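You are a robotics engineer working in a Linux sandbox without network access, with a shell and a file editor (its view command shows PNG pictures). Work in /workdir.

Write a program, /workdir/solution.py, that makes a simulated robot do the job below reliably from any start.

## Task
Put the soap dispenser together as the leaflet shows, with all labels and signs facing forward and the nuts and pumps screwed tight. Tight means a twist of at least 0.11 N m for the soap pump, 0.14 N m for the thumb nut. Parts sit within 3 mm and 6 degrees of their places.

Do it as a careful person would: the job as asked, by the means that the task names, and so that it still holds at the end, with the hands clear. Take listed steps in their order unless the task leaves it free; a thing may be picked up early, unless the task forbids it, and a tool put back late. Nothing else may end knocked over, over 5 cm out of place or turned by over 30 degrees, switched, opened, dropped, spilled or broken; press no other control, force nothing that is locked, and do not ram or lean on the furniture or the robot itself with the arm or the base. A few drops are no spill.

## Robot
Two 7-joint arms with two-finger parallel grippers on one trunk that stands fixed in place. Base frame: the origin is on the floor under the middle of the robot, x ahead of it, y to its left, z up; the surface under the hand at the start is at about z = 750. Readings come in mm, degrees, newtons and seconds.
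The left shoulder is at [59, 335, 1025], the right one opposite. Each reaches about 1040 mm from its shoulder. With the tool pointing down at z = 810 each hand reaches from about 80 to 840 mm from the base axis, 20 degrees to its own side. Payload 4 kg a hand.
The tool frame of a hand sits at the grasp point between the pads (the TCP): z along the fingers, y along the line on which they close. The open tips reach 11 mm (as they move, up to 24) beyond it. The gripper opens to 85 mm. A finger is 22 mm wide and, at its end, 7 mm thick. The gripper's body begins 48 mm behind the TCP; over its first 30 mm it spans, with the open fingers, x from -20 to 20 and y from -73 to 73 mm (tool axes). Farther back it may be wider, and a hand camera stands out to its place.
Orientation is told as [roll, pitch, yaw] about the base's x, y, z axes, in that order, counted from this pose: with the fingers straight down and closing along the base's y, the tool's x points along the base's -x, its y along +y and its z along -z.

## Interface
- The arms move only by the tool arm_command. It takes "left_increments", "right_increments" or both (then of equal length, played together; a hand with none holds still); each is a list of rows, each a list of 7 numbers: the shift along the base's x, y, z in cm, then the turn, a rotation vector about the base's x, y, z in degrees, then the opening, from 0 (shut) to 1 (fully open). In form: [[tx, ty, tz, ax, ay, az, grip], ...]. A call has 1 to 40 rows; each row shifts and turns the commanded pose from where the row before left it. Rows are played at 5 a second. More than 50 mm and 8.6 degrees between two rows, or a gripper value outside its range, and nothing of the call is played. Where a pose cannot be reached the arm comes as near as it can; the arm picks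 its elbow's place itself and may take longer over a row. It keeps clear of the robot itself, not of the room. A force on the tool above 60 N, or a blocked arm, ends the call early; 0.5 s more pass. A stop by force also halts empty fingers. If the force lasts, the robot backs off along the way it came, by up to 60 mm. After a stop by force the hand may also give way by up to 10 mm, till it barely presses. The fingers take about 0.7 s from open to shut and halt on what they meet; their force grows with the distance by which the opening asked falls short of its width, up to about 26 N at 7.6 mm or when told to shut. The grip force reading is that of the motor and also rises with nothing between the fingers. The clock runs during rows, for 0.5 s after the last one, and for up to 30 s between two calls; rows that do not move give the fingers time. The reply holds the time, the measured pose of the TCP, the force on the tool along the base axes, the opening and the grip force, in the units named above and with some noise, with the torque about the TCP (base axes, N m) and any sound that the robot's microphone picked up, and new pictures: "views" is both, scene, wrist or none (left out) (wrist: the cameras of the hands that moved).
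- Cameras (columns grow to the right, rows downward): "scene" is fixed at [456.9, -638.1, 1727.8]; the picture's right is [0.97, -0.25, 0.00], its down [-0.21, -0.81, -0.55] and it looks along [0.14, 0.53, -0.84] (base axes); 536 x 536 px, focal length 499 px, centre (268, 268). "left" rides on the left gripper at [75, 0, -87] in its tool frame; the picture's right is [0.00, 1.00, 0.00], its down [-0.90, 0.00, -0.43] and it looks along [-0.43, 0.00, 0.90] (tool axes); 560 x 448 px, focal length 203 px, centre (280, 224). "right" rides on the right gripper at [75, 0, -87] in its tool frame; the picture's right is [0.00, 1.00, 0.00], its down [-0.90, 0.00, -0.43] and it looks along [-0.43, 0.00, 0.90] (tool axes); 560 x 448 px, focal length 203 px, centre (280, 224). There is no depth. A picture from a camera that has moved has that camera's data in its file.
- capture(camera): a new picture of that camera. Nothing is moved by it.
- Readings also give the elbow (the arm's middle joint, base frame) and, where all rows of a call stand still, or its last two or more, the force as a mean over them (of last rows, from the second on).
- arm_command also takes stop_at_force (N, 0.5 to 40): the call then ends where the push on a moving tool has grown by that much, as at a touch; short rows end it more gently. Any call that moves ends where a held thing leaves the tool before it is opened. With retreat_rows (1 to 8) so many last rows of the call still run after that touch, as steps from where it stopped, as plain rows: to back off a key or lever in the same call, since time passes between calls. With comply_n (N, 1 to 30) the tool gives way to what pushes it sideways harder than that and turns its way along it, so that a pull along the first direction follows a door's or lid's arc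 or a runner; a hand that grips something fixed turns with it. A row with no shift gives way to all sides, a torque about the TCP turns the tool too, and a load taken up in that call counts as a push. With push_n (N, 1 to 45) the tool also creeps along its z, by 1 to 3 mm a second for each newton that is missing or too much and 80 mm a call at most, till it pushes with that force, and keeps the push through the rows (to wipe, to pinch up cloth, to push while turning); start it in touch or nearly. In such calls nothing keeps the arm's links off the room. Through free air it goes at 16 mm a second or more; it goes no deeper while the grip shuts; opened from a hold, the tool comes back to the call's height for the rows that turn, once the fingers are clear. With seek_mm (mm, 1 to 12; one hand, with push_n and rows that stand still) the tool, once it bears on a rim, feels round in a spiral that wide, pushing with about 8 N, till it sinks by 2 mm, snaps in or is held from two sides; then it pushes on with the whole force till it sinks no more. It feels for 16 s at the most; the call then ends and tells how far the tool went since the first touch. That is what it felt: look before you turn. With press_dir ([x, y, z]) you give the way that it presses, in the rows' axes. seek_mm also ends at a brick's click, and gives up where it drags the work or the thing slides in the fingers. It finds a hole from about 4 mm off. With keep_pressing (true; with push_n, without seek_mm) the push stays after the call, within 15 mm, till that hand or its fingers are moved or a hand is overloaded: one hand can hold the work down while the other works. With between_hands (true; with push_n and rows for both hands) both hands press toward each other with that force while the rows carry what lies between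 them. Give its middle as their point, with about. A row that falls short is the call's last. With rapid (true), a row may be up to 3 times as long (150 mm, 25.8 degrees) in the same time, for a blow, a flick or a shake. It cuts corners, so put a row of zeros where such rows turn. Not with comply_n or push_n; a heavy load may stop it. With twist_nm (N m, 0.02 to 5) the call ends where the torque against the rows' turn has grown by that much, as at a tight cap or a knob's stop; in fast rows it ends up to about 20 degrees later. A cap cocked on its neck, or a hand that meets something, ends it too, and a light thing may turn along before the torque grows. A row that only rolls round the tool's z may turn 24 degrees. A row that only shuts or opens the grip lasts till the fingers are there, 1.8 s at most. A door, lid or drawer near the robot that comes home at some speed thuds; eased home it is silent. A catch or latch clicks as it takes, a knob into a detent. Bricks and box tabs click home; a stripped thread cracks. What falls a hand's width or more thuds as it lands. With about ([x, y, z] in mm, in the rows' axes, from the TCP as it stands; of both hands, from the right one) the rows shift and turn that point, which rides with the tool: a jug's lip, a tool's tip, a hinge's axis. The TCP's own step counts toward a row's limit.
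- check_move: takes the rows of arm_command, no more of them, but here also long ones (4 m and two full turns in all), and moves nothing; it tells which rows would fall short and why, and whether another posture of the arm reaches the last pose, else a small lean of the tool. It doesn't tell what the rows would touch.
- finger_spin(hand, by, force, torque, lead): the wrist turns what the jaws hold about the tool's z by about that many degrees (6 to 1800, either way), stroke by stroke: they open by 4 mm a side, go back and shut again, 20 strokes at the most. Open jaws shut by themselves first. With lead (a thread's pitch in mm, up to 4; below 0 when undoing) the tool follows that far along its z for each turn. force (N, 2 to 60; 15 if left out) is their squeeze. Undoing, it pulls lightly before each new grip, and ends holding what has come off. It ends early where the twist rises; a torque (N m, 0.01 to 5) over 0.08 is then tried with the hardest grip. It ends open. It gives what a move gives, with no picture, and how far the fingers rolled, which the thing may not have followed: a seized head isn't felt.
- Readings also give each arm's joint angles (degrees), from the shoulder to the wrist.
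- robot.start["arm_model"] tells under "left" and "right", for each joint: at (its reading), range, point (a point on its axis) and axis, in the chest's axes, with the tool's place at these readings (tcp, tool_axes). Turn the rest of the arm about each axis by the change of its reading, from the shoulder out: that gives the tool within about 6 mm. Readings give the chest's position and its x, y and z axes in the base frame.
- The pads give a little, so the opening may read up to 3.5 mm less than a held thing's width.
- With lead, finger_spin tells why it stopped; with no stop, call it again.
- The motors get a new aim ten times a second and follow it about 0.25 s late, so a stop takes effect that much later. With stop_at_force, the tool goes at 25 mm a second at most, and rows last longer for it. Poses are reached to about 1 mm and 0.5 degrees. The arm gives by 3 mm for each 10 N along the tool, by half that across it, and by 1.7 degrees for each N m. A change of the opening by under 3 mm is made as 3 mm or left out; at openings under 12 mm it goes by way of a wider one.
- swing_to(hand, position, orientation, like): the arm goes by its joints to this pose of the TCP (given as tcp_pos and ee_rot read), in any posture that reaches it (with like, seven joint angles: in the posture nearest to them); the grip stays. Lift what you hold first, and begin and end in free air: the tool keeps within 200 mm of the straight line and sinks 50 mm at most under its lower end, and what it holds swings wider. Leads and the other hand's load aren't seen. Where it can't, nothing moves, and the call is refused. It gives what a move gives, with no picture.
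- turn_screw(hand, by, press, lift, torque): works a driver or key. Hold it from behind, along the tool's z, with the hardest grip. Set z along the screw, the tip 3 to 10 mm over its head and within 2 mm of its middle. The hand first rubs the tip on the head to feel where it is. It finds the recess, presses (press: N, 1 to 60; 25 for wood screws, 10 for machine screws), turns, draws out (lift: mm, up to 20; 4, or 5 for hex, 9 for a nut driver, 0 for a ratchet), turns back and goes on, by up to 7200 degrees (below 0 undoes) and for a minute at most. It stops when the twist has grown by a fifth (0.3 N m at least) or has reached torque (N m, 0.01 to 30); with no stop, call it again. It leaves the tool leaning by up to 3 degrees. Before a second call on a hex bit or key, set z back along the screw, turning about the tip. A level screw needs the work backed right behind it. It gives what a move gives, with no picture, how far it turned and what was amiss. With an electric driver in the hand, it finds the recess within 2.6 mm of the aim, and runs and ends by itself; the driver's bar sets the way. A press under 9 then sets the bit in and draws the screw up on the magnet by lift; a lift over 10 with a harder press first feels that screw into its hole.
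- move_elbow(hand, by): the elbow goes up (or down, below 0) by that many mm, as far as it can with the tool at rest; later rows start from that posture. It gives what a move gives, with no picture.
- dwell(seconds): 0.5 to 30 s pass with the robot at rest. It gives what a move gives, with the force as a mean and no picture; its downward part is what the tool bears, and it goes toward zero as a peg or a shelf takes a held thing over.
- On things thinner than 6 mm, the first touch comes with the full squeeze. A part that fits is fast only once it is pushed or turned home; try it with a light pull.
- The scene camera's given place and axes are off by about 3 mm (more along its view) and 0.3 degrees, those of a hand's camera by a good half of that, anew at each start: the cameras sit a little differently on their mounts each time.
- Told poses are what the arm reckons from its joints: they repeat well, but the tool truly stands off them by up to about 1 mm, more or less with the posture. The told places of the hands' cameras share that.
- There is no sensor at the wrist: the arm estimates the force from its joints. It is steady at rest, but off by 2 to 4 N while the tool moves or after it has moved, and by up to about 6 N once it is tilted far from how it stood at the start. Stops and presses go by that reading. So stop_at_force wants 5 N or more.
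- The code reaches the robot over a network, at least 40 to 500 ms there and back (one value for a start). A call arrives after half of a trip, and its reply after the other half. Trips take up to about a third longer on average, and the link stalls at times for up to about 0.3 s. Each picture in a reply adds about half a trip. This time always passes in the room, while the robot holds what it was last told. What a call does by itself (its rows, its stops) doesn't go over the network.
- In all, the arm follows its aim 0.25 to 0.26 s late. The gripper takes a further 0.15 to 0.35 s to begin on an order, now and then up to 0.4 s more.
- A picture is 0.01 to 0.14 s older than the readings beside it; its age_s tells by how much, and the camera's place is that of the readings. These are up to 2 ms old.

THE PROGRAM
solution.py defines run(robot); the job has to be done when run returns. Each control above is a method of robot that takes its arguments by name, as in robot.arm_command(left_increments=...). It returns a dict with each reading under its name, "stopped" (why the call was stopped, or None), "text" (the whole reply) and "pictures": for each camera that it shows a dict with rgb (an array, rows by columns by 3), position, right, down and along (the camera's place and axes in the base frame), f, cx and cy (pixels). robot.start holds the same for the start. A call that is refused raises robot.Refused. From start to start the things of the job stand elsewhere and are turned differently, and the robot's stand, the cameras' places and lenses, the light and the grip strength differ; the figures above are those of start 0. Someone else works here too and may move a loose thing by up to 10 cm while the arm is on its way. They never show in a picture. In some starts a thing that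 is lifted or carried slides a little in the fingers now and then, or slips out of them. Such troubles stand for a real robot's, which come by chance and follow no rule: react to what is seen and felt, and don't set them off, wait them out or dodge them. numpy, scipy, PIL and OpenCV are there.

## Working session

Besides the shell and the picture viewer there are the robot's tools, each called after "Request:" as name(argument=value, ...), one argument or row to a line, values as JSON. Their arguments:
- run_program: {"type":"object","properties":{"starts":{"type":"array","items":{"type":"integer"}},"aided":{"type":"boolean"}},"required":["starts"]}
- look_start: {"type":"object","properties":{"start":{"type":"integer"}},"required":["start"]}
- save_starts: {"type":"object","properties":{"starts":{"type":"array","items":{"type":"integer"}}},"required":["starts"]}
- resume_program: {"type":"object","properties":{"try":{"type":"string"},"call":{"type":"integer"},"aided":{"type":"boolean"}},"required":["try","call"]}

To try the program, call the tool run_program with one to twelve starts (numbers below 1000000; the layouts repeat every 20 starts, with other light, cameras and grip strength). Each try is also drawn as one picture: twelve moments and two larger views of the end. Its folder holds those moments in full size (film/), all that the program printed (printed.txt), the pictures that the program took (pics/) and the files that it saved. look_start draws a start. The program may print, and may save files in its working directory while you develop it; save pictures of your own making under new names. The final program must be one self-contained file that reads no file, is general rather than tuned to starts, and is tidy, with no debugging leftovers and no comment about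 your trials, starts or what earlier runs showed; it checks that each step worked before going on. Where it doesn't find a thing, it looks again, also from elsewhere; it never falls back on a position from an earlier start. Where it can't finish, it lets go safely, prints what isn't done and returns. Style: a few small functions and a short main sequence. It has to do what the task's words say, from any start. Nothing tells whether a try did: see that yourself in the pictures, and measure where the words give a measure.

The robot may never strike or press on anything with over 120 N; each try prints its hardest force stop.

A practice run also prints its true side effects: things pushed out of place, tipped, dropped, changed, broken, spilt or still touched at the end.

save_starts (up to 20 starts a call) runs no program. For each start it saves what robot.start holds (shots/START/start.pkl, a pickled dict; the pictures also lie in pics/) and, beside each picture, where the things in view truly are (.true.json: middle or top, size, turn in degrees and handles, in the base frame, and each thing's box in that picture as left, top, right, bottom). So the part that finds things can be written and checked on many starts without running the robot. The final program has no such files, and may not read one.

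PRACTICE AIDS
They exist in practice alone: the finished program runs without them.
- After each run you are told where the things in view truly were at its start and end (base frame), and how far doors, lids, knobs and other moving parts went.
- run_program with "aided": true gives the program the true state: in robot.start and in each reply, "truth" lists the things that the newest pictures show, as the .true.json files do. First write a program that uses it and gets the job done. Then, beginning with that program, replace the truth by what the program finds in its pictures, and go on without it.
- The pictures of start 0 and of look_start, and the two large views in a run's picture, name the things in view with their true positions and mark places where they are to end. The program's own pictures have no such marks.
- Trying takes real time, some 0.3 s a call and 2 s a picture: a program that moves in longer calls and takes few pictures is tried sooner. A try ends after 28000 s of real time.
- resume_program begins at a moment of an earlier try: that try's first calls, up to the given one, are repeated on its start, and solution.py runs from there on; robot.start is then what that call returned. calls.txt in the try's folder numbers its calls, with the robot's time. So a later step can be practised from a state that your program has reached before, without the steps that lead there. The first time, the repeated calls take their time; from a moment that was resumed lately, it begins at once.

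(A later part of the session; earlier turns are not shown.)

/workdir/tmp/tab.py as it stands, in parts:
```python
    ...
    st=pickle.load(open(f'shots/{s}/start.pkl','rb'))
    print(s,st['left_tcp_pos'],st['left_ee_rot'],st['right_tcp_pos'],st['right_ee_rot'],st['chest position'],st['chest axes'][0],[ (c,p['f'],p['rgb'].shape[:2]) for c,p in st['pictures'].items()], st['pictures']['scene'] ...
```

```bash
cd /workdir; cat > tmp/mont.py <<'E'
import sys
from PIL import Image
# usage: mont.py out cols scale crop(l,t,r,b or -) files...
out,cols,sc,crop=sys.argv[1],int(sys.argv[2]),float(sys.argv[3]),sys.argv[4]
ims=[Image.open(f).convert('RGB') for f in sys.argv[5:]]
if crop!='-': ims=[i.crop(tuple(map(int,crop.split(',')))) for i in ims]
ims=[i.resize((int(i.width*sc),int(i.height*sc)),Image.LANCZOS) for i in ims]
w=max(i.width for i in ims);h=max(i.height for i in ims)
M=Image.new('RGB',(w*cols,h*((len(ims)+cols-1)//cols)))
for k,i in enumerate(ims): M.paste(i,(w*(k%cols),h*(k//cols)))
M.save(out)
E
P=runs/003_start0/pics; python3 tmp/mont.py tmp/a.png 2 1.7 40,40,520,380 $P/002_right.png $P/003_right.png $P/005_right.png $P/006_right.png;  python3 tmp/mont.py tmp/b.png 2 2.2 100,90,460,360 $P/008_right.png $P/009_right.png $P/010_right.png $P/012_right.png; python3 tmp/mont.py tmp/c.png 2 2.2 100,90,460,360 $P/013_right.png $P/016_left.png $P/017_left.png
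```

```text
(no output)
```

View /workdir/tmp/a.png

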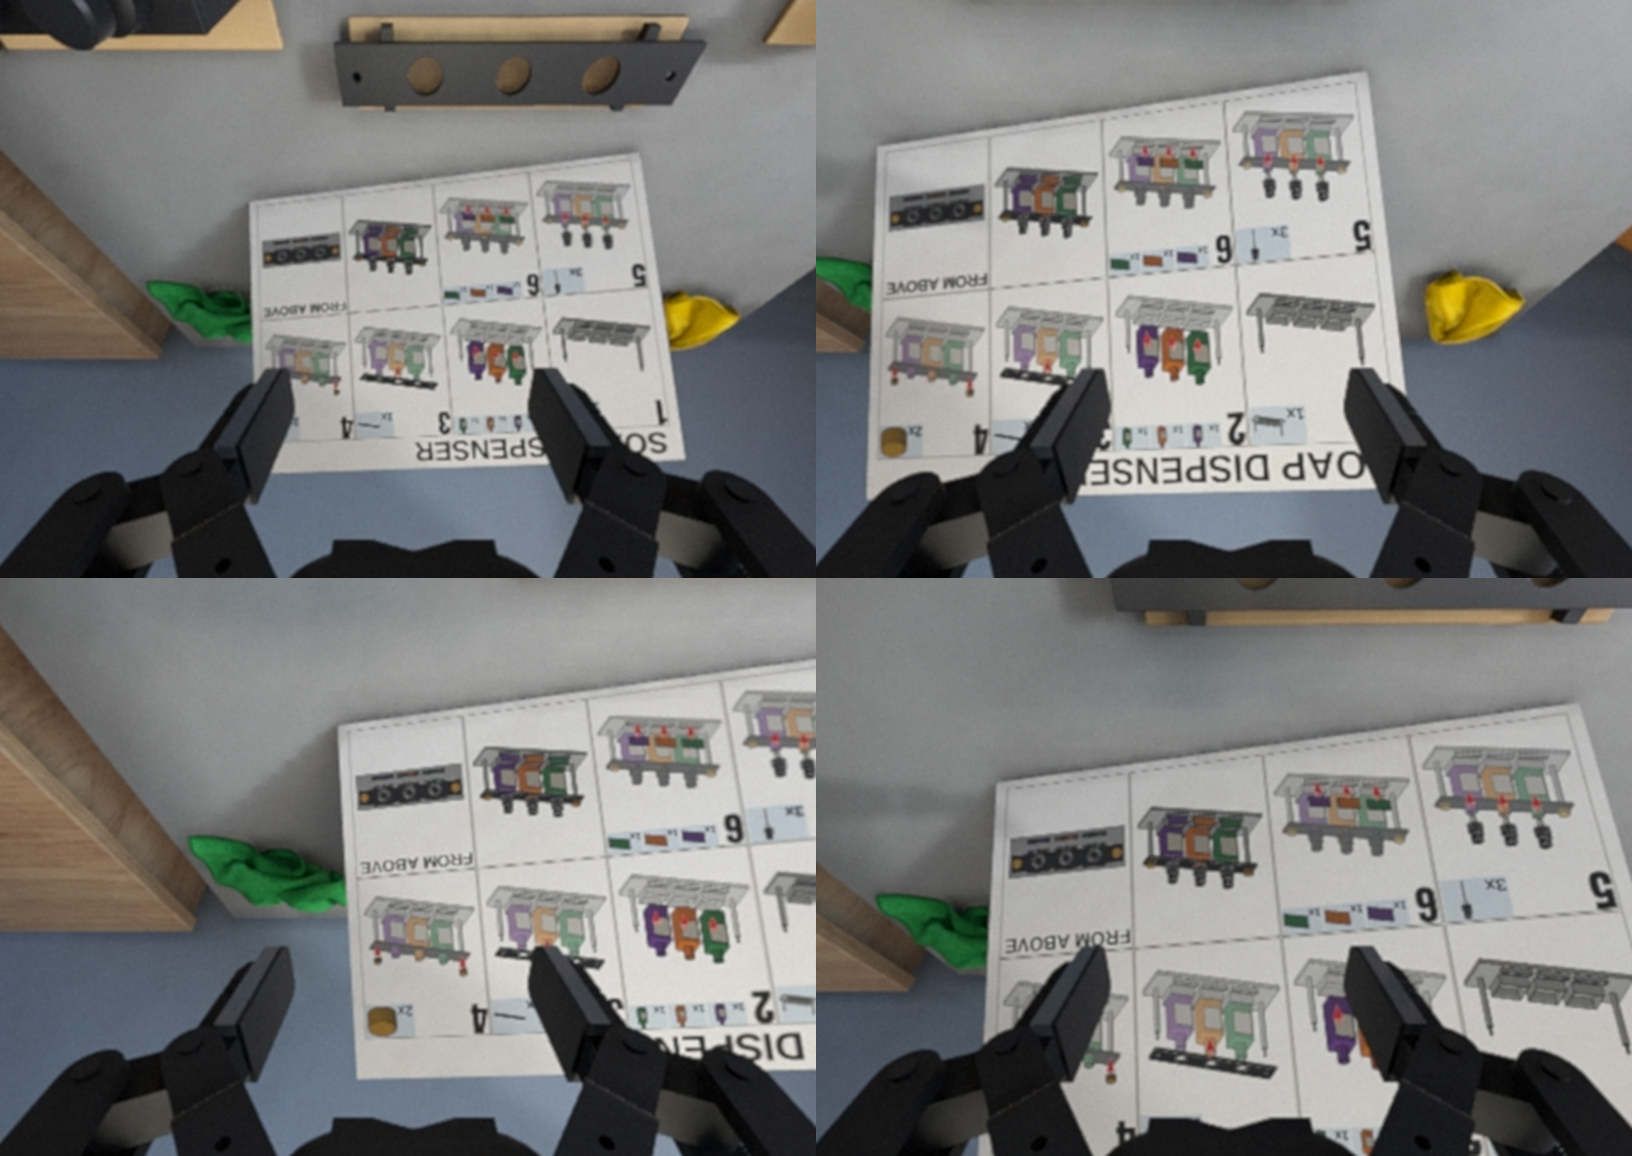

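View /workdir/tmp/b.png

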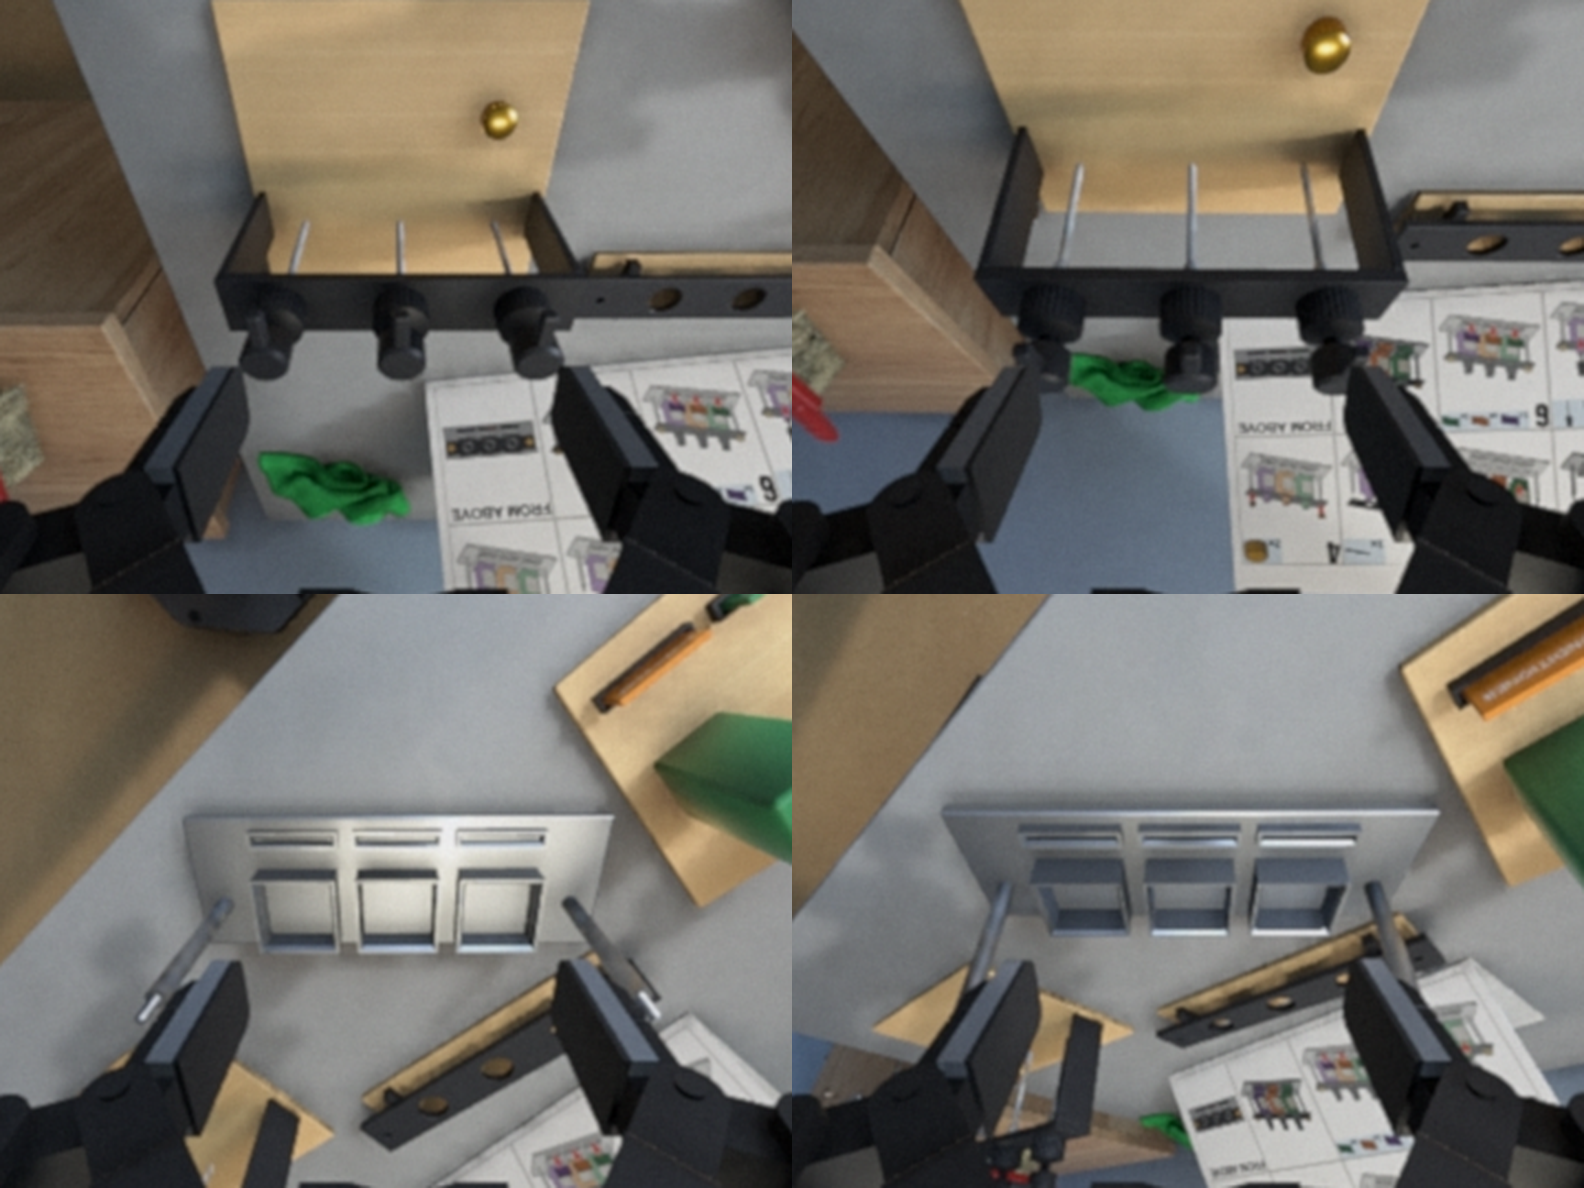

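View /workdir/tmp/c.png

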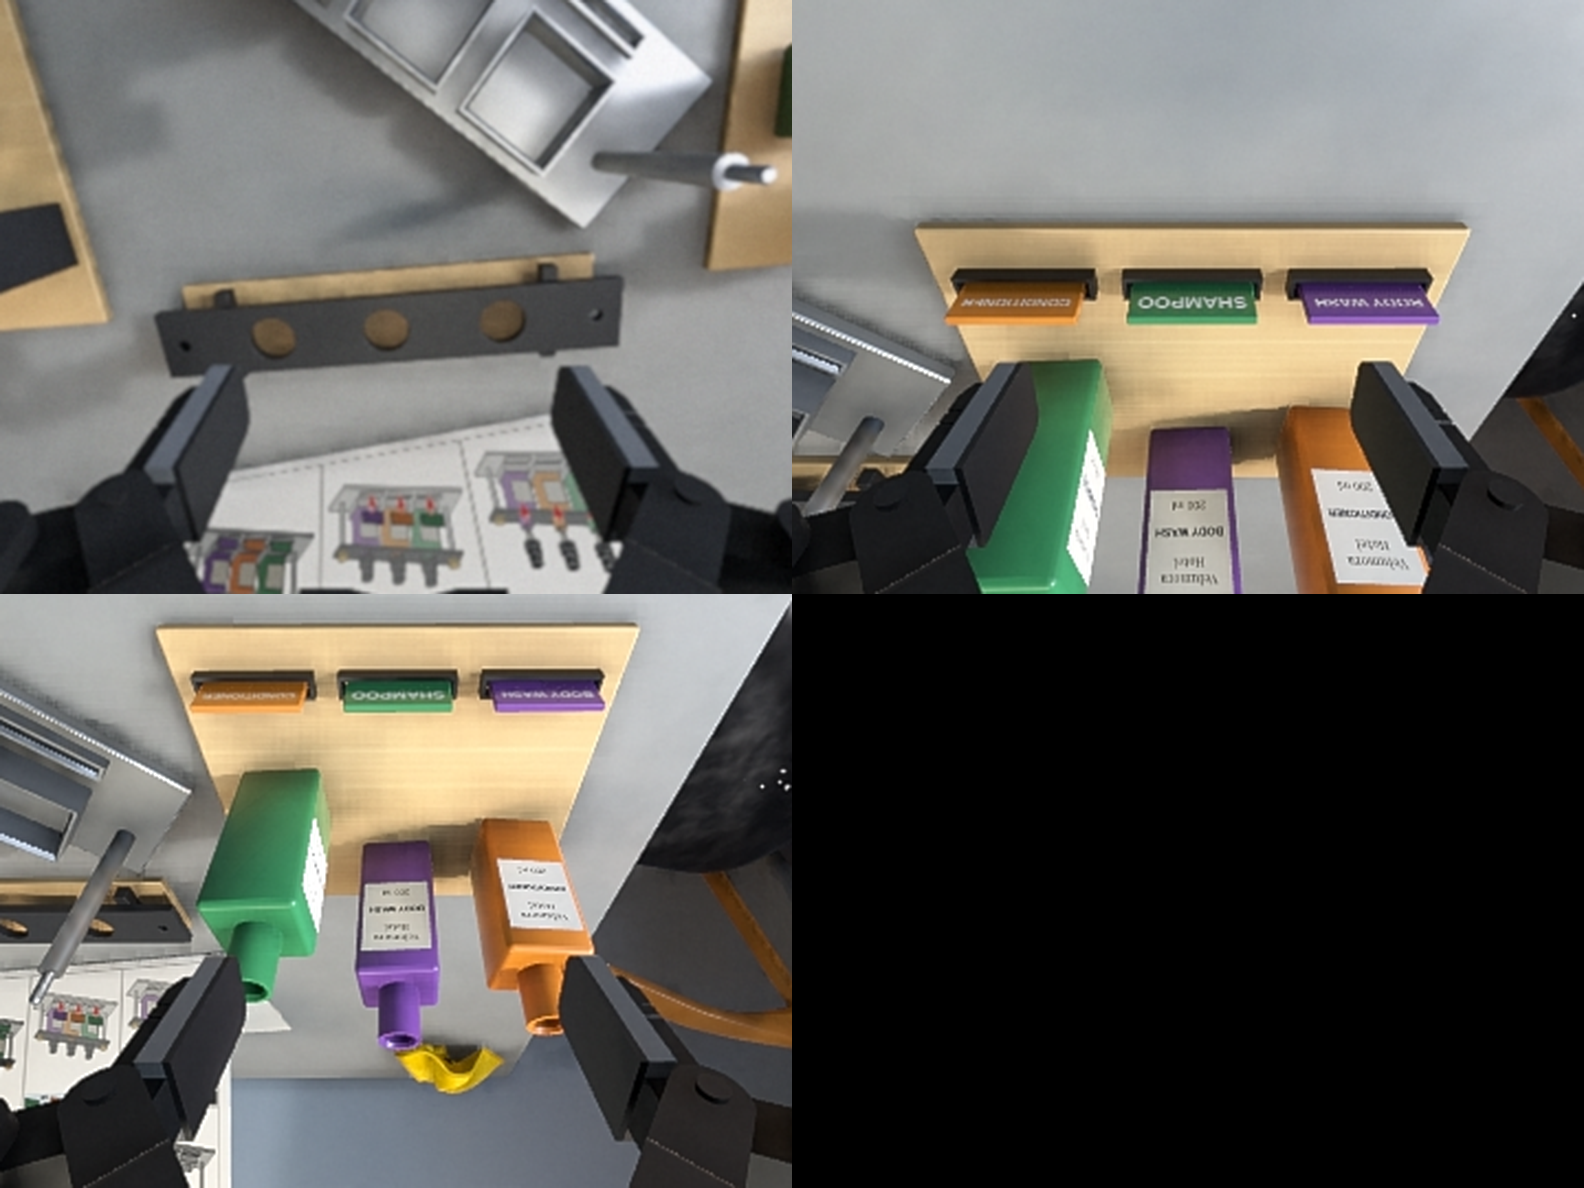

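```bash
cd /workdir; mkdir -p dev; cat > dev/base.py <<'E'
import numpy as np, pickle
from scipy.spatial.transform import Rotation as Rot
R0=np.diag([-1.,1,-1])
def Rz(a): return Rot.from_euler('z',a,degrees=True).as_matrix()
def Ry(a): return Rot.from_euler('y',a,degrees=True).as_matrix()
def Rx(a): return Rot.from_euler('x',a,degrees=True).as_matrix()
def pose(r,h):
    return np.array(r[h+'_tcp_pos']), Rot.from_euler('xyz',r[h+'_ee_rot'],degrees=True).as_matrix()@R0
class B:
    def __init__(s,robot):
        s.robot=robot; s.r=robot.start; s.g={h:min(1,s.r[h+'_finger_gap']/85) for h in('left','right')}; s.log=[]
    def rep(s,h,tag=''):
        r=s.r
        print(tag,'t',r['time'],h,r[h+'_tcp_pos'],r[h+'_ee_rot'],'F',r[h+'_ft_force'],'T',r[h+'_ft_torque'],'gap',r[h+'_finger_gap'],r[h+'_grip_force'],'q7',r[h+'_joint angles'][6],r['stopped'] or '')
        for l in r['text'].split('\n'):
            k=l.split(':')[0]
            if k not in r and 'allow a turn' not in l: print('    >',l)
        s.log.append((tag,r))
    def go(s,h,p,R,g=None,views=None,step=40,tag='',**kw):
        if g is not None: s.g[h]=g
        g=s.g[h]
        p0,Rr=pose(s.r,h)
        d=np.array(p)-p0; w=Rot.from_matrix(R@Rr.T).as_rotvec(degrees=True)
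        n=int(max(np.linalg.norm(d)/step,np.linalg.norm(w)/7,0))+1
        rows=[[*(d/10/n),*(w/n),g]]*n+[[0]*6+[g]]
        if views: kw['views']=views
        s.r=s.robot.arm_command(**{h+'_increments':[[float(v) for v in r] for r in rows]},**kw)
        s.rep(h,tag)
    def rows(s,h,rows,tag='',**kw):
        s.r=s.robot.arm_command(**{h+'_increments':[[float(v) for v in r] for r in rows]},**kw); s.g[h]=rows[-1][6]
        s.rep(h,tag)
    def grip(s,h,g,**kw): s.rows(h,[[0]*6+[g]]*2,tag='grip',**kw)
    def call(s,h,name,**kw):
        s.r=getattr(s.robot,name)(hand=h,**kw); s.rep(h,name)
    def cap(s,c,tag=''):
        r=s.robot.capture(camera=c); s.log.append((tag,r)); return r
    def look(s,h,target,dist,yaw,elev,tag='look'):
        a=np.radians(yaw); e=np.radians(elev)
        al=np.array([np.cos(a)*np.cos(e),np.sin(a)*np.cos(e),-np.sin(e)])
        R=Rz(yaw)@Ry(-(64.4-elev))@R0
        c=np.array(target)-al*dist
        s.go(h,c-R@np.array([75,0,-87]),R,views='wrist',tag=tag)
    def truth(s,names=None):
        r=s.cap('scene')
        for t in r.get('truth',[]):
            if names is None or any(n in t['name'] for n in names): print('   truth',t['name'],t['centre'],t['yaw'],t['tilt'])
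    def save(s): pickle.dump(s.log,open('log.pkl','wb'))
E
cat dev/base.py - > solution.py <<'E'
def run(robot):
    b=B(robot)
    print(robot.start.keys(), robot.start['truth'][:1])
    b.go('left',[450,330,1100],R0,g=0)
    b.go('right',[700,-200,1050],Ry(-30)@R0)
    b.look('right',[842,-225,835],165,-8,35)
    b.look('right',[842,-300,835],165,-8,35)
    b.look('right',[850,-130,835],165,-8,35)
    b.go('right',[600,-200,1100],Ry(-30)@R0)
    b.go('right',[450,-150,1050],R0)
    # left hand photographs the right hand from the side
    b.go('left',[450,200,1100],Rz(-60)@R0,g=1)
    b.look('left',[450,-150,1130],300,-75,15)
    b.grip('right',0); b.cap('left')
    b.go('right',[450,-150,1050],Rz(-75)@R0,g=0); b.cap('left')
    b.grip('right',0.3); b.cap('left');b.cap('right')
    b.grip('right',0.65); b.cap('left');b.cap('right')
    b.grip('right',1); b.cap('left');b.cap('right')
    b.go('right',[450,-150,1050],Rz(-165)@R0,g=1); b.cap('left')
    b.grip('right',0); b.cap('left');b.cap('right')
    b.go('right',[450,-150,1050],Rz(-255)@R0,g=0.65); r=b.cap('left')
    print(r.keys(), r['text'])
    rows=[[5,0,0,0,0,0,1],[60,0,0,0,0,0,1]]
    r=robot.check_move(right_increments=rows); print(r)
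    r=robot.check_move(right_increments=rows[:1]); print(r)
    b.save()
E
```

```text
(no output)
```

Request:
run_program(
  starts=[0],
  aided=true,
)

```text
start 0: the program ran to its end; ended at 38 s after 31 calls; force stops 0; side effects: none; picture: runs/004_start0/film.png
truly, at the start (base frame, mm): dispenser stand middle [540.0, -50.0, 817.0], turned -131.0 degrees; shampoo refill middle [605.0, 151.0, 825.0], turned -177.0 degrees; shampoo sign middle [530.0, 220.0, 772.0], turned -90.0 degrees; conditioner refill middle [645.0, 298.0, 825.0], turned -95.0 degrees; conditioner sign middle [530.0, 148.0, 772.0], turned -90.0 degrees; body wash refill middle [665.0, 220.0, 825.0], turned -87.0 degrees; body wash sign middle [530.0, 292.0, 772.0], turned -90.0 degrees; lock plate middle [720.0, -95.0, 774.0], turned -90.0 degrees; soap pump middle [640.0, -319.0, 842.0], turned -90.0 degrees; soap pump middle [640.0, -389.0, 842.0], turned -90.0 degrees; soap pump middle [639.0, -459.0, 842.0], turned -90.0 degrees; thumb nut middle [700.0, -515.0, 761.0], turned 26.0 degrees; thumb nut middle [575.0, -324.0, 765.0], turned 157.0 degrees; refill board middle [605.0, 220.0, 758.0], turned -90.0 degrees; pump board middle [608.0, -389.0, 809.0], turned -90.0 degrees
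truly, at the end (base frame, mm): dispenser stand middle [540.0, -50.0, 817.0], turned -131.0 degrees; shampoo refill middle [605.0, 151.0, 825.0], turned -177.0 degrees; shampoo sign middle [530.0, 220.0, 772.0], turned -90.0 degrees; conditioner refill middle [645.0, 298.0, 825.0], turned -95.0 degrees; body wash refill middle [665.0, 220.0, 825.0], turned -87.0 degrees; body wash sign middle [530.0, 292.0, 772.0], turned -90.0 degrees; lock plate middle [720.0, -95.0, 774.0], turned -90.0 degrees; soap pump middle [640.0, -319.0, 842.0], turned -90.0 degrees; soap pump middle [640.0, -389.0, 842.0], turned -90.0 degrees; soap pump middle [639.0, -459.0, 842.0], turned -90.0 degrees; thumb nut middle [700.0, -515.0, 761.0], turned 26.0 degrees; thumb nut middle [575.0, -324.0, 765.0], turned 157.0 degrees; pump board middle [608.0, -389.0, 809.0], turned -90.0 degrees; plate rest middle [720.0, -95.0, 760.0], turned -90.0 degrees
'size': [220.0, 200.0, 118.0], 'yaw': -90.0, 'tilt': 0, 'foot_top_z': [750.0, 868.0]}, {'name': 'plate rest', 'centre': [720.0, -95.0, 760.0], 'size': [260.0, 65.0, 20.0], 'yaw': -90.0, 'tilt': 0, 'foot_top_z': [750.0, 770.0]}], 'pictures': {}}
{'stopped': None, 'text': 'every row is in reach', 'every row is in reach': '', 'truth': [{'name': 'dispenser stand', 'centre': [540.0, -50.0, 817.0], 'size': [290.0, 100.0, 135.0], 'yaw': -131.0, 'tilt': 0, 'foot_top_z': [750.0, 885.0]}, {'name': 'shampoo refill', 'centre': [605.0, 151.0, 825.0], 'size': [48.0, 48.0, 135.0], 'yaw': -177.0, 'tilt': 0, 'foot_top_z': [758.0, 893.0]}, {'name': 'shampoo sign', 'centre': [530.0, 220.0, 772.0], 'size': [52.0, 4.0, 28.0], 'yaw': -90.0, 'tilt': 0, 'foot_top_z': [758.0, 786.0]}, {'name': 'conditioner refill', 'centre': [645.0, 298.0, 825.0], 'size': [48.0, 48.0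, 135.0], 'yaw': -95.0, 'tilt': 0, 'foot_top_z': [758.0, 893.0]}, {'name': 'conditioner sign', 'centre': [530.0, 148.0, 772.0], 'size': [52.0, 4.0, 28.0], 'yaw': -90.0, 'tilt': 0, 'foot_top_z': [758.0, 786.0]}, {'name': 'body wash refill', 'centre': [665.0, 220.0, 825.0], 'size': [48.0, 48.0, 135.0], 'yaw': -87.0, 'tilt': 0, 'foot_top_z': [758.0, 893.0]}, {'name': 'body wash sign', 'centre': [530.0, 292.0, 772.0], 'size': [52.0, 4.0, 28.0], 'yaw': -90.0, 'tilt': 0, 'foot_top_z': [758.0, 786.0]}, {'name': 'lock plate', 'centre': [720.0, -95.0, 774.0], 'size': [280.0, 44.0, 8.0], 'yaw': -90.0, 'tilt': 0, 'foot_top_z': [770.0, 778.0]}, {'name': 'soap pump', 'centre': [640.0, -319.0, 842.0], 'size': [32.0, 48.0, 144.0], 'yaw': -90.0, 'tilt': 0, 'foot_top_z': [770.0, 914.0]}, {'name': 'soap pump', 'centre': [640.0, -389.0, 842.0], 'size': [32.0, 48.0, 144.0], 'yaw': -90.0, 'tilt': 0, 'foot_top_z': [770.0, 914.0]}, {'name': 'soap pump', 'centre': [639.0, -459.0, 842.0], 'size': [32.0, 48.0, 144.0], 'yaw': -90.0, 'tilt': 0, 'foot_top_z': [770.0, 914.0]}, {'name': 'thumb nut', 'centre': [700.0, -515.0, 761.0], 'size': [22.0, 22.0, 15.0], 'yaw': 26.0, 'tilt': 86, 'foot_top_z': [746.0, 776.0]}, {'name': 'thumb nut', 'centre': [575.0, -324.0, 765.0], 'size': [22.0, 22.0, 15.0], 'yaw': 157.0, 'tilt': 0, 'foot_top_z': [758.0, 773.0]}, {'name': 'pump board', 'centre': [608.0, -389.0, 809.0], 'size': [220.0, 200.0, 118.0], 'yaw': -90.0, 'tilt': 0, 'foot_top_z': [750.0, 868.0]}, {'name': 'plate rest', 'centre': [720.0, -95.0, 760.0], 'size': [260.0, 65.0, 20.0], 'yaw': -90.0, 'tilt': 0, 'foot_top_z': [750.0, 770.0]}], 'pictures': {}}
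```

```bash
cd /workdir; ls runs/004_start0 runs/004_start0/pics | grep -v json | tr '\n' ' '; cut -c1-330 runs/004_start0/printed.txt | head -40; P=runs/004_start0/pics; python3 - <<'E'
from PIL import Image
import glob
fs=sorted(glob.glob('/workdir/runs/004_start0/pics/*right.png'))[1:4]
M=Image.new('RGB',(1500,1200))
for k,f in enumerate(fs):
    M.paste(Image.open(f).crop((130,110,430,310)).rotate(180).resize((750,500),Image.LANCZOS),(750*(k%2),500*(k//2)))
M.crop((0,0,1500,1000)).save('/workdir/tmp/a.png')
E
```

```text
runs/004_start0: calls.txt film film.png log.pkl pics printed.txt solution.py  runs/004_start0/pics: 000_left.png 000_right.png 000_scene.png 003_right.png 005_right.png 006_right.png 011_left.png 014_left.png 017_left.png 019_left.png 020_right.png 022_left.png 023_right.png 026_left.png 027_right.png 029_left.png 032_left.png 033_right.png 035_left.png dict_keys(['stopped', 'text', 'time', 'left_tcp_pos', 'left_ee_rot', 'left_ft_force', 'left_ft_torque', 'left_finger_gap', 'left_grip_force', 'left_joint angles', 'left_elbow', 'right_tcp_pos', 'right_ee_rot', 'right_ft_force', 'right_ft_torque', 'right_finger_gap', 'right_grip_force', 'right_joint angles', 'right_elbow', 'chest
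 t 1.6 left [449.4, 330.7, 1099.9] [0.0, 0.1, -0.2] F [1.0, -0.5, 0.9] T [0.14, 0.14, 0.01] gap 0.0 20.5 q7 173.5 
 t 4.0 right [699.7, -199.8, 1049.0] [0.1, -29.8, -0.2] F [-0.5, 1.9, 0.9] T [-0.15, 0.03, -0.27] gap 85.2 0.0 q7 131.3 
look t 5.8 right [815.3, -221.5, 890.5] [-0.1, -29.5, -7.8] F [-1.6, 2.0, 1.8] T [-0.2, -0.12, -0.2] gap 85.2 0.0 q7 125.9 
look t 7.2 right [814.6, -296.6, 891.7] [0.2, -29.6, -8.2] F [-0.5, 3.5, 1.8] T [-0.25, -0.03, -0.26] gap 85.2 0.0 q7 130.9 
look t 9.1 right [822.6, -125.3, 890.2] [-0.3, -29.4, -7.9] F [0.0, 1.5, 1.3] T [-0.13, 0.08, -0.23] gap 85.2 0.0 q7 123.9 
 t 11.5 right [601.1, -200.2, 1099.9] [0.4, -30.0, 0.1] F [0.1, 1.5, 1.2] T [-0.13, 0.08, -0.24] gap 85.2 0.1 q7 130.0 
 t 13.3 right [449.3, -150.4, 1050.3] [-0.2, 0.0, 0.2] F [-1.2, 1.4, 1.7] T [-0.25, -0.19, -0.03] gap 85.2 0.1 q7 126.8 
 t 16.0 left [450.9, 200.7, 1100.1] [-0.1, -0.2, -59.7] F [-0.5, 0.2, 1.6] T [-0.1, 0.04, -0.01] gap 85.2 0.1 q7 175.4 
look t 18.4 left [403.7, 18.6, 1207.8] [0.2, -49.5, -75.1] F [-1.1, 2.8, 1.2] T [-0.09, 0.08, 0.07] gap 85.2 0.0 q7 164.2 
grip t 20.5 right [449.8, -150.2, 1050.2] [-0.2, 0.0, 0.2] F [-0.9, 2.1, 2.6] T [-0.4, -0.16, -0.12] gap 0.0 21.6 q7 126.8 
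 t 23.6 right [450.2, -150.3, 1050.6] [0.0, 0.1, -75.3] F [0.3, 0.8, 2.0] T [-0.26, 0.15, -0.02] gap 0.0 21.5 q7 62.8 
grip t 25.2 right [450.3, -150.3, 1050.1] [0.0, 0.1, -75.3] F [0.5, 0.6, 2.2] T [-0.22, 0.16, 0.04] gap 26.0 0.1 q7 62.8 
grip t 26.9 right [450.3, -150.3, 1050.1] [0.0, 0.1, -75.3] F [0.5, 0.6, 2.2] T [-0.21, 0.16, 0.04] gap 54.8 0.1 q7 62.8 
grip t 28.8 right [450.3, -150.3, 1050.1] [0.0, 0.1, -75.3] F [0.4, 0.6, 2.2] T [-0.22, 0.15, 0.04] gap 84.8 0.1 q7 62.8 
 t 32.5 right [450.4, -150.1, 1049.9] [-0.1, -0.1, -165.1] F [-0.8, 1.2, 0.8] T [-0.29, -0.22, -0.11] gap 84.8 0.0 q7 -18.8 
grip t 34.4 right [450.5, -150.2, 1049.9] [-0.1, -0.1, -165.1] F [-0.7, 1.2, 0.8] T [-0.3, -0.21, -0.1] gap 0.0 18.5 q7 -18.7 
 t 38.1 right [449.9, -149.7, 1049.8] [0.3, 0.0, 105.1] F [0.1, 0.9, 1.5] T [-0.21, -0.05, -0.06] gap 55.2 0.0 q7 -103.4 
dict_keys(['stopped', 'text', 'taken', 'truth', 'pictures']) taken
{'stopped': None, 'text': 'right hand would fall short: row 2 (row 2: the arm is stretched; short by 413.0 mm and 0.0 degrees; no clear posture reaches the last pose from here)', 'right hand would fall short': 'row 2 (row 2: the arm is stretched; short by 413.0 mm and 0.0 degrees; no clear posture reaches the last pose from here
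{'stopped': None, 'text': 'every row is in reach', 'every row is in reach': '', 'truth': [{'name': 'dispenser stand', 'centre': [540.0, -50.0, 817.0], 'size': [290.0, 100.0, 135.0], 'yaw': -131.0, 'tilt': 0, 'foot_top_z': [750.0, 885.0]}, {'name': 'shampoo refill', 'centre': [605.0, 151.0, 825.0], 'size': [48.0, 48.0, 135.0], 'y
```

View /workdir/tmp/a.png

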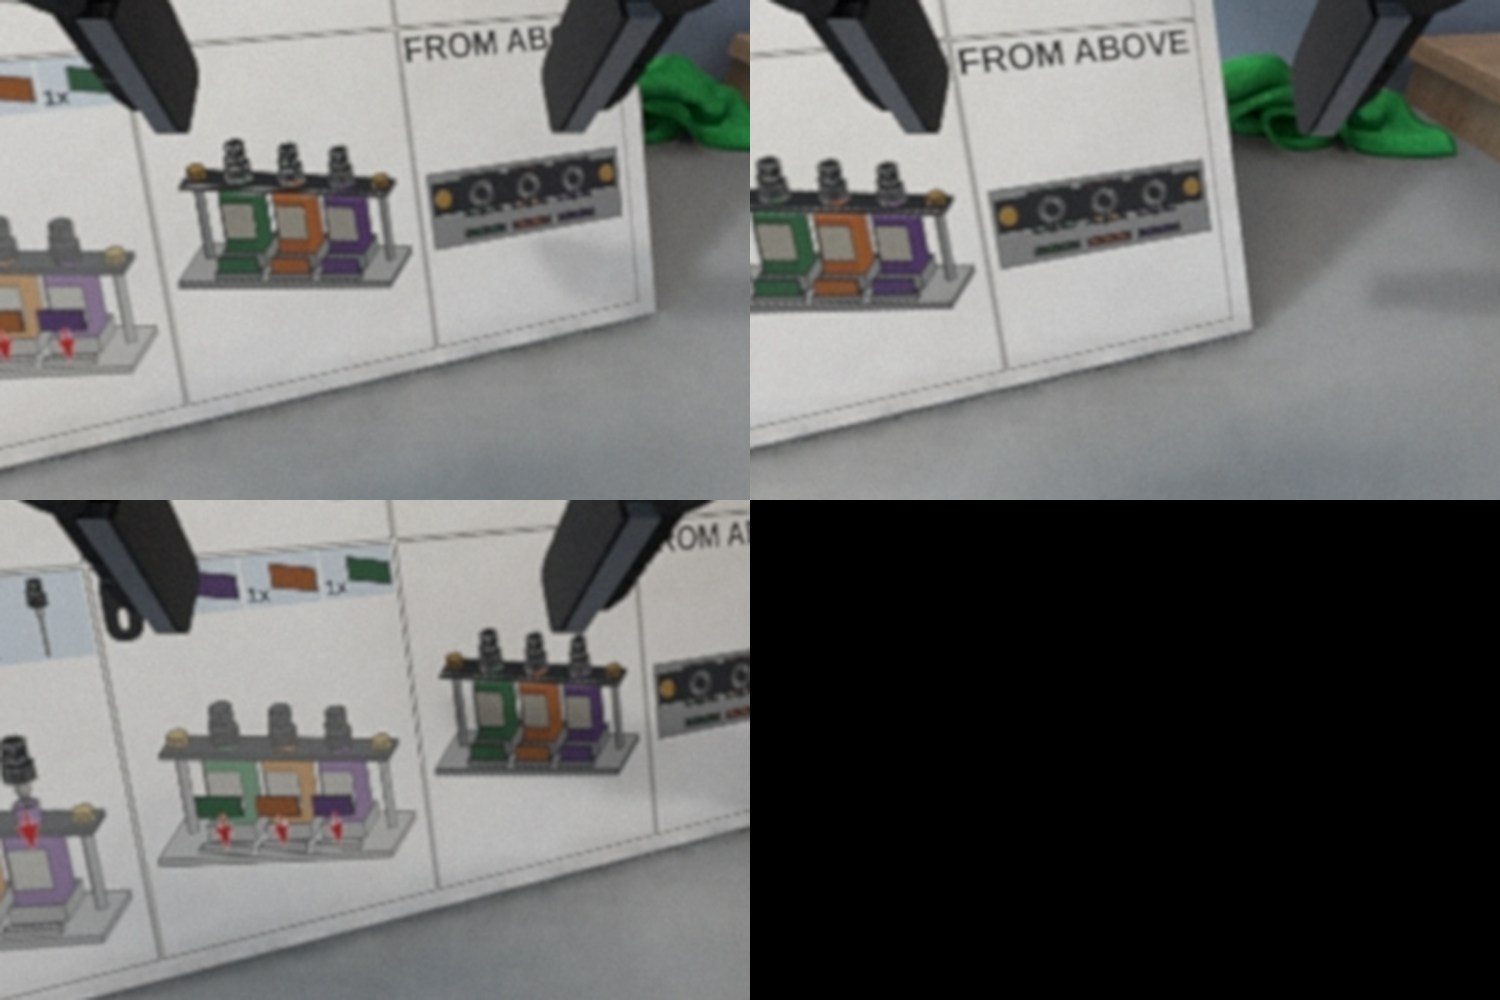

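```bash
cd /workdir; P=runs/004_start0/pics; python3 tmp/mont.py tmp/a.png 4 2.6 205,90,355,300 $P/011_left.png $P/014_left.png $P/017_left.png $P/019_left.png $P/022_left.png $P/026_left.png $P/029_left.png $P/035_left.png;  python3 tmp/mont.py tmp/b.png 2 1.2 - $P/020_right.png $P/023_right.png $P/027_right.png $P/033_right.png
```

```text
(no output)
```

View /workdir/tmp/a.png

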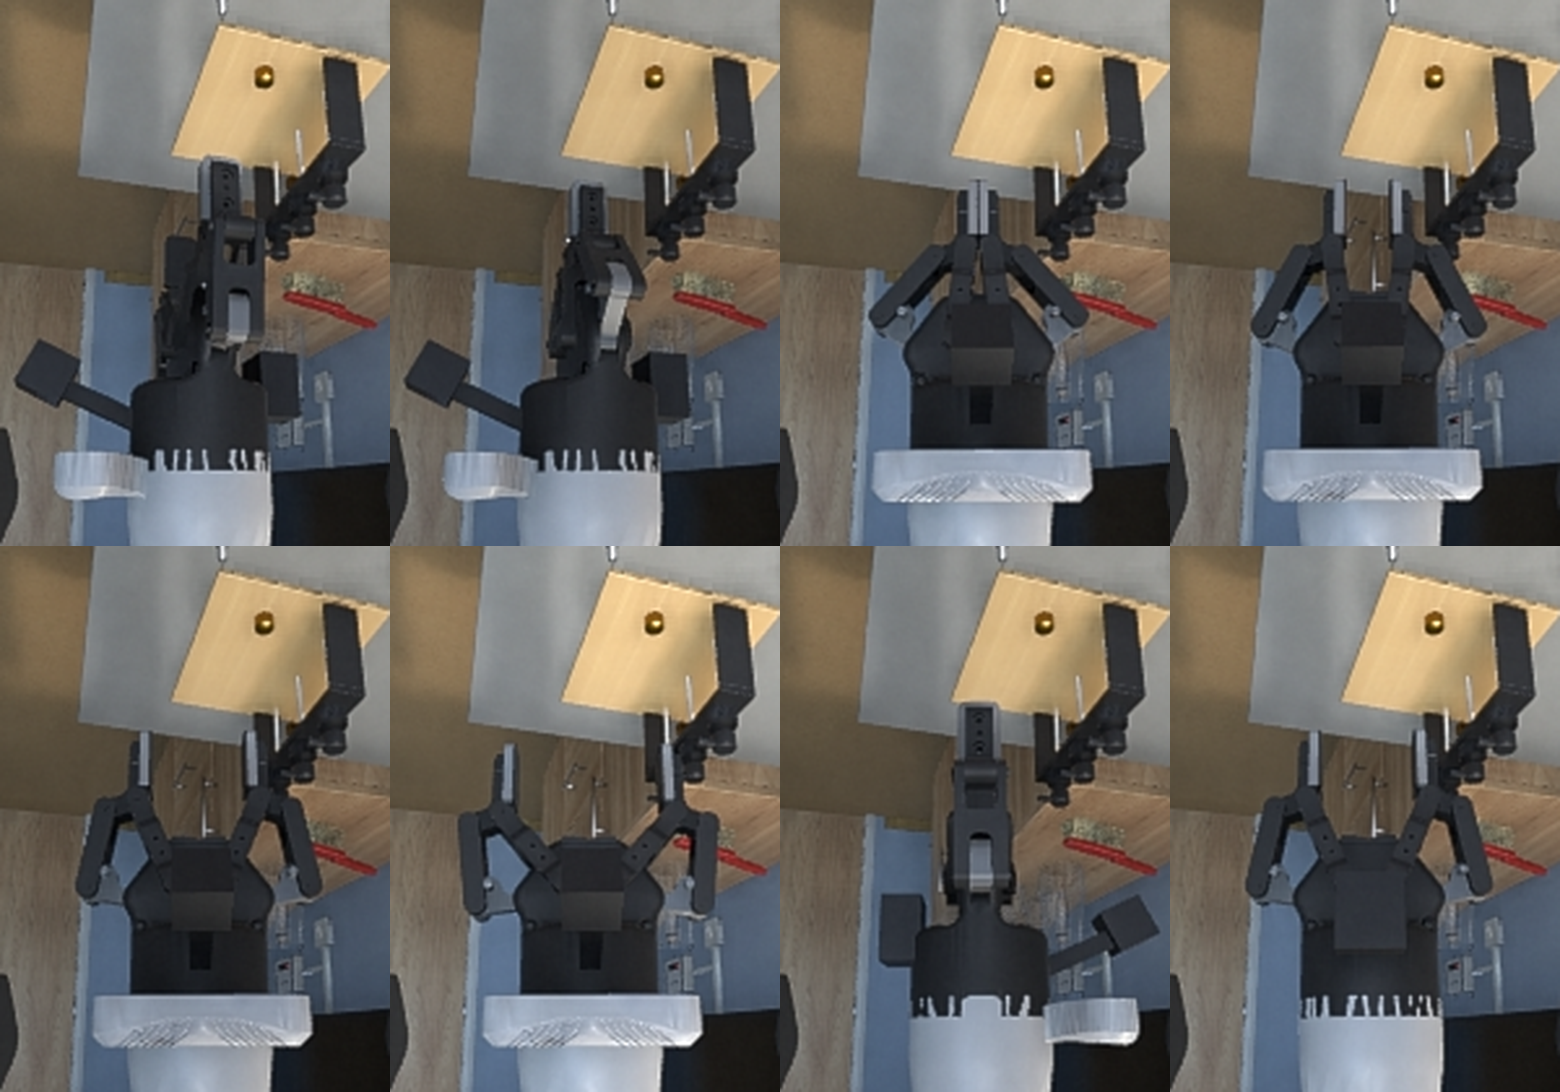

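View /workdir/tmp/b.png

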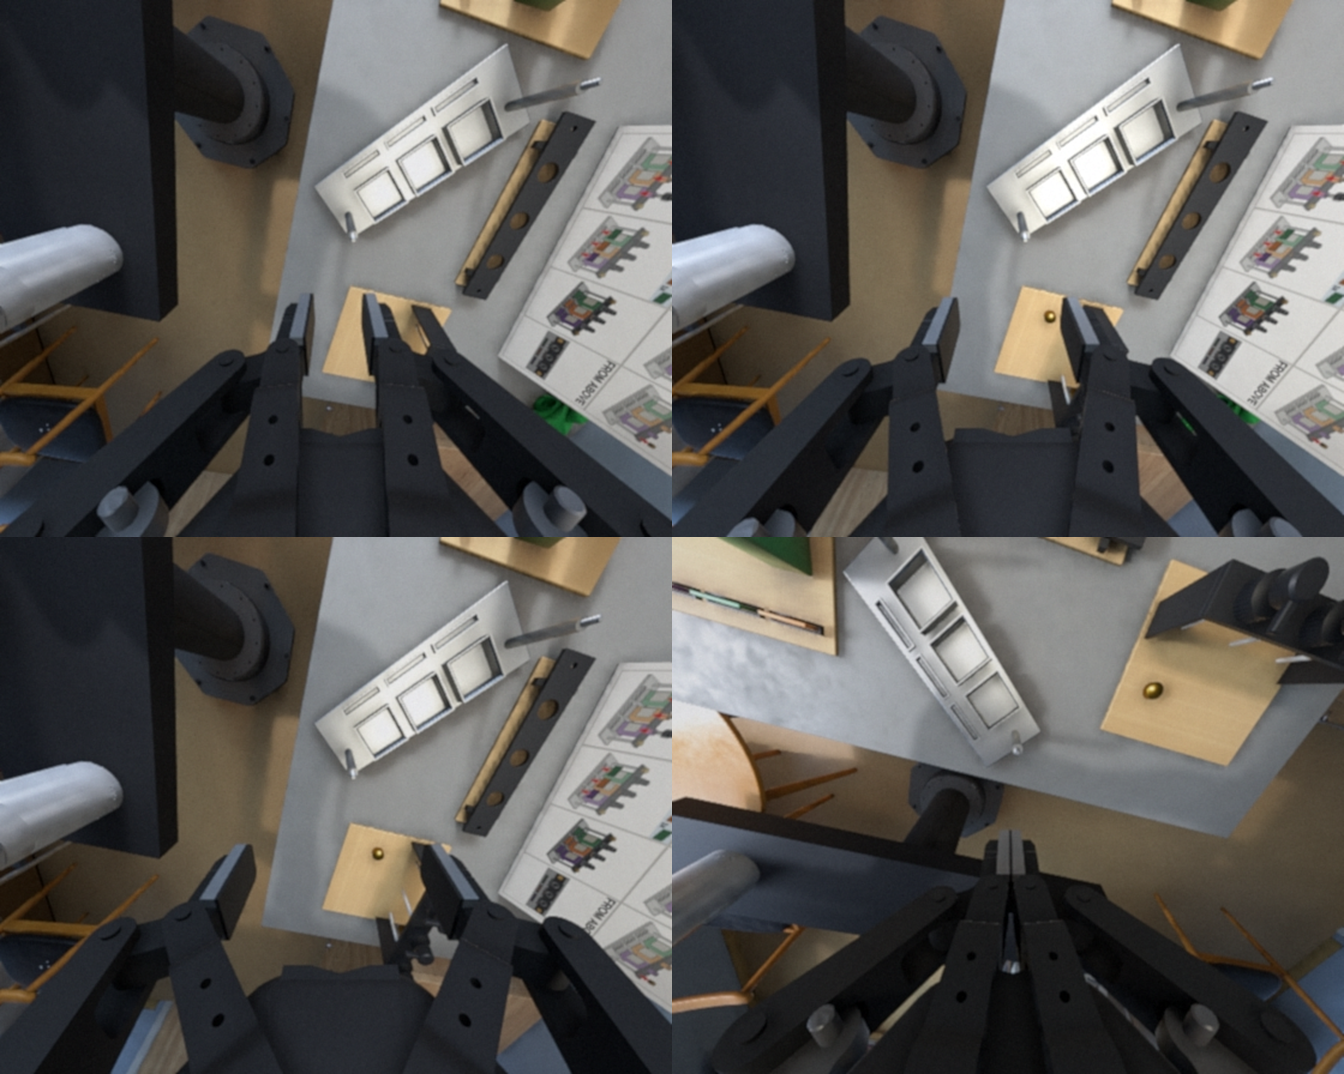

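```bash
cd /workdir; cat > dev/tools.py <<'E'
import numpy as np, cv2, json, pickle, sys
from PIL import Image
sys.path.insert(0,'/workdir/dev')
from base import *
def load(path):
    p=json.load(open(path.replace('.png','.json')))
    p={k:(np.array(v) if isinstance(v,list) else v) for k,v in p.items()}
    p['rgb']=np.array(Image.open(path).convert('RGB')); return p
def proj(p,X):
    d=np.asarray(X,float)-p['position']
    z=d@p['along']
    return np.stack([p['cx']+p['f']*(d@p['right'])/z-.5,p['cy']+p['f']*(d@p['down'])/z-.5],-1)
def rect(p,o,ex,ey,xr,yr,s=4,grid=10,gamma=1):
    xs=np.arange(xr[0],xr[1],1/s); ys=np.arange(yr[1],yr[0],-1/s)
    X=np.array(o)+xs[None,:,None]*np.array(ex)+ys[:,None,None]*np.array(ey)
    uv=proj(p,X).astype(np.float32)
    im=cv2.remap(p['rgb'],uv[...,0],uv[...,1],cv2.INTER_CUBIC)
    im=(255*(im/255.)**gamma).astype(np.uint8)
    if grid:
        ov=im.copy()
        for x in range(int(np.ceil(xr[0]/grid))*grid,int(xr[1]),grid):
            u=int(round((x-xr[0])*s)); cv2.line(ov,(u,0),(u,im.shape[0]),(255,0,0) if x%50==0 else (0,255,255),1)
            if x%(2*grid)==0: cv2.putText(im,str(x),(u+1,10),0,.38,(255,255,0),1); cv2.putText(ov,str(x),(u+1,10),0,.38,(255,255,0),1)
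        for y in range(int(np.ceil(yr[0]/grid))*grid,int(yr[1]),grid):
            v=int(round((yr[1]-y)*s)); cv2.line(ov,(0,v),(im.shape[1],v),(255,0,0) if y%50==0 else (0,255,255),1)
            if y%(2*grid)==0: cv2.putText(im,str(y),(0,v-1),0,.38,(255,255,0),1); cv2.putText(ov,str(y),(0,v-1),0,.38,(255,255,0),1)
        im=cv2.addWeighted(im,.72,ov,.28,0)
    return im
def mont(ims,cols,out):
    w=max(i.shape[1] for i in ims);h=max(i.shape[0] for i in ims)
    M=np.zeros((h*((len(ims)+cols-1)//cols),w*cols,3),np.uint8)
    for k,i in enumerate(ims): M[h*(k//cols):h*(k//cols)+i.shape[0],w*(k%cols):w*(k%cols)+i.shape[1]]=i
    Image.fromarray(M).save(out)
E
cat > tmp/m.py <<'E'
import sys; sys.path.insert(0,'dev')
from tools import *
P='runs/004_start0/pics/'
o=[450.3,-150.2,1050]
ims=[]
R=Rz(-165)@R0
ims.append(rect(load(P+'029_left.png'),o,R[:,0],-R[:,2],(-70,120),(-30,190),2.7,gamma=.6))
R=Rz(-75.3)@R0
for n in('017','022','026'):
    ims.append(rect(load(P+n+'_left.png'),o+R[:,0]*12,R[:,1],-R[:,2],(-85,85),(-30,190),2.7,gamma=.6))
mont(ims,3,'tmp/a.png')
E
python3 tmp/m.py
```

```text
(no output)
```

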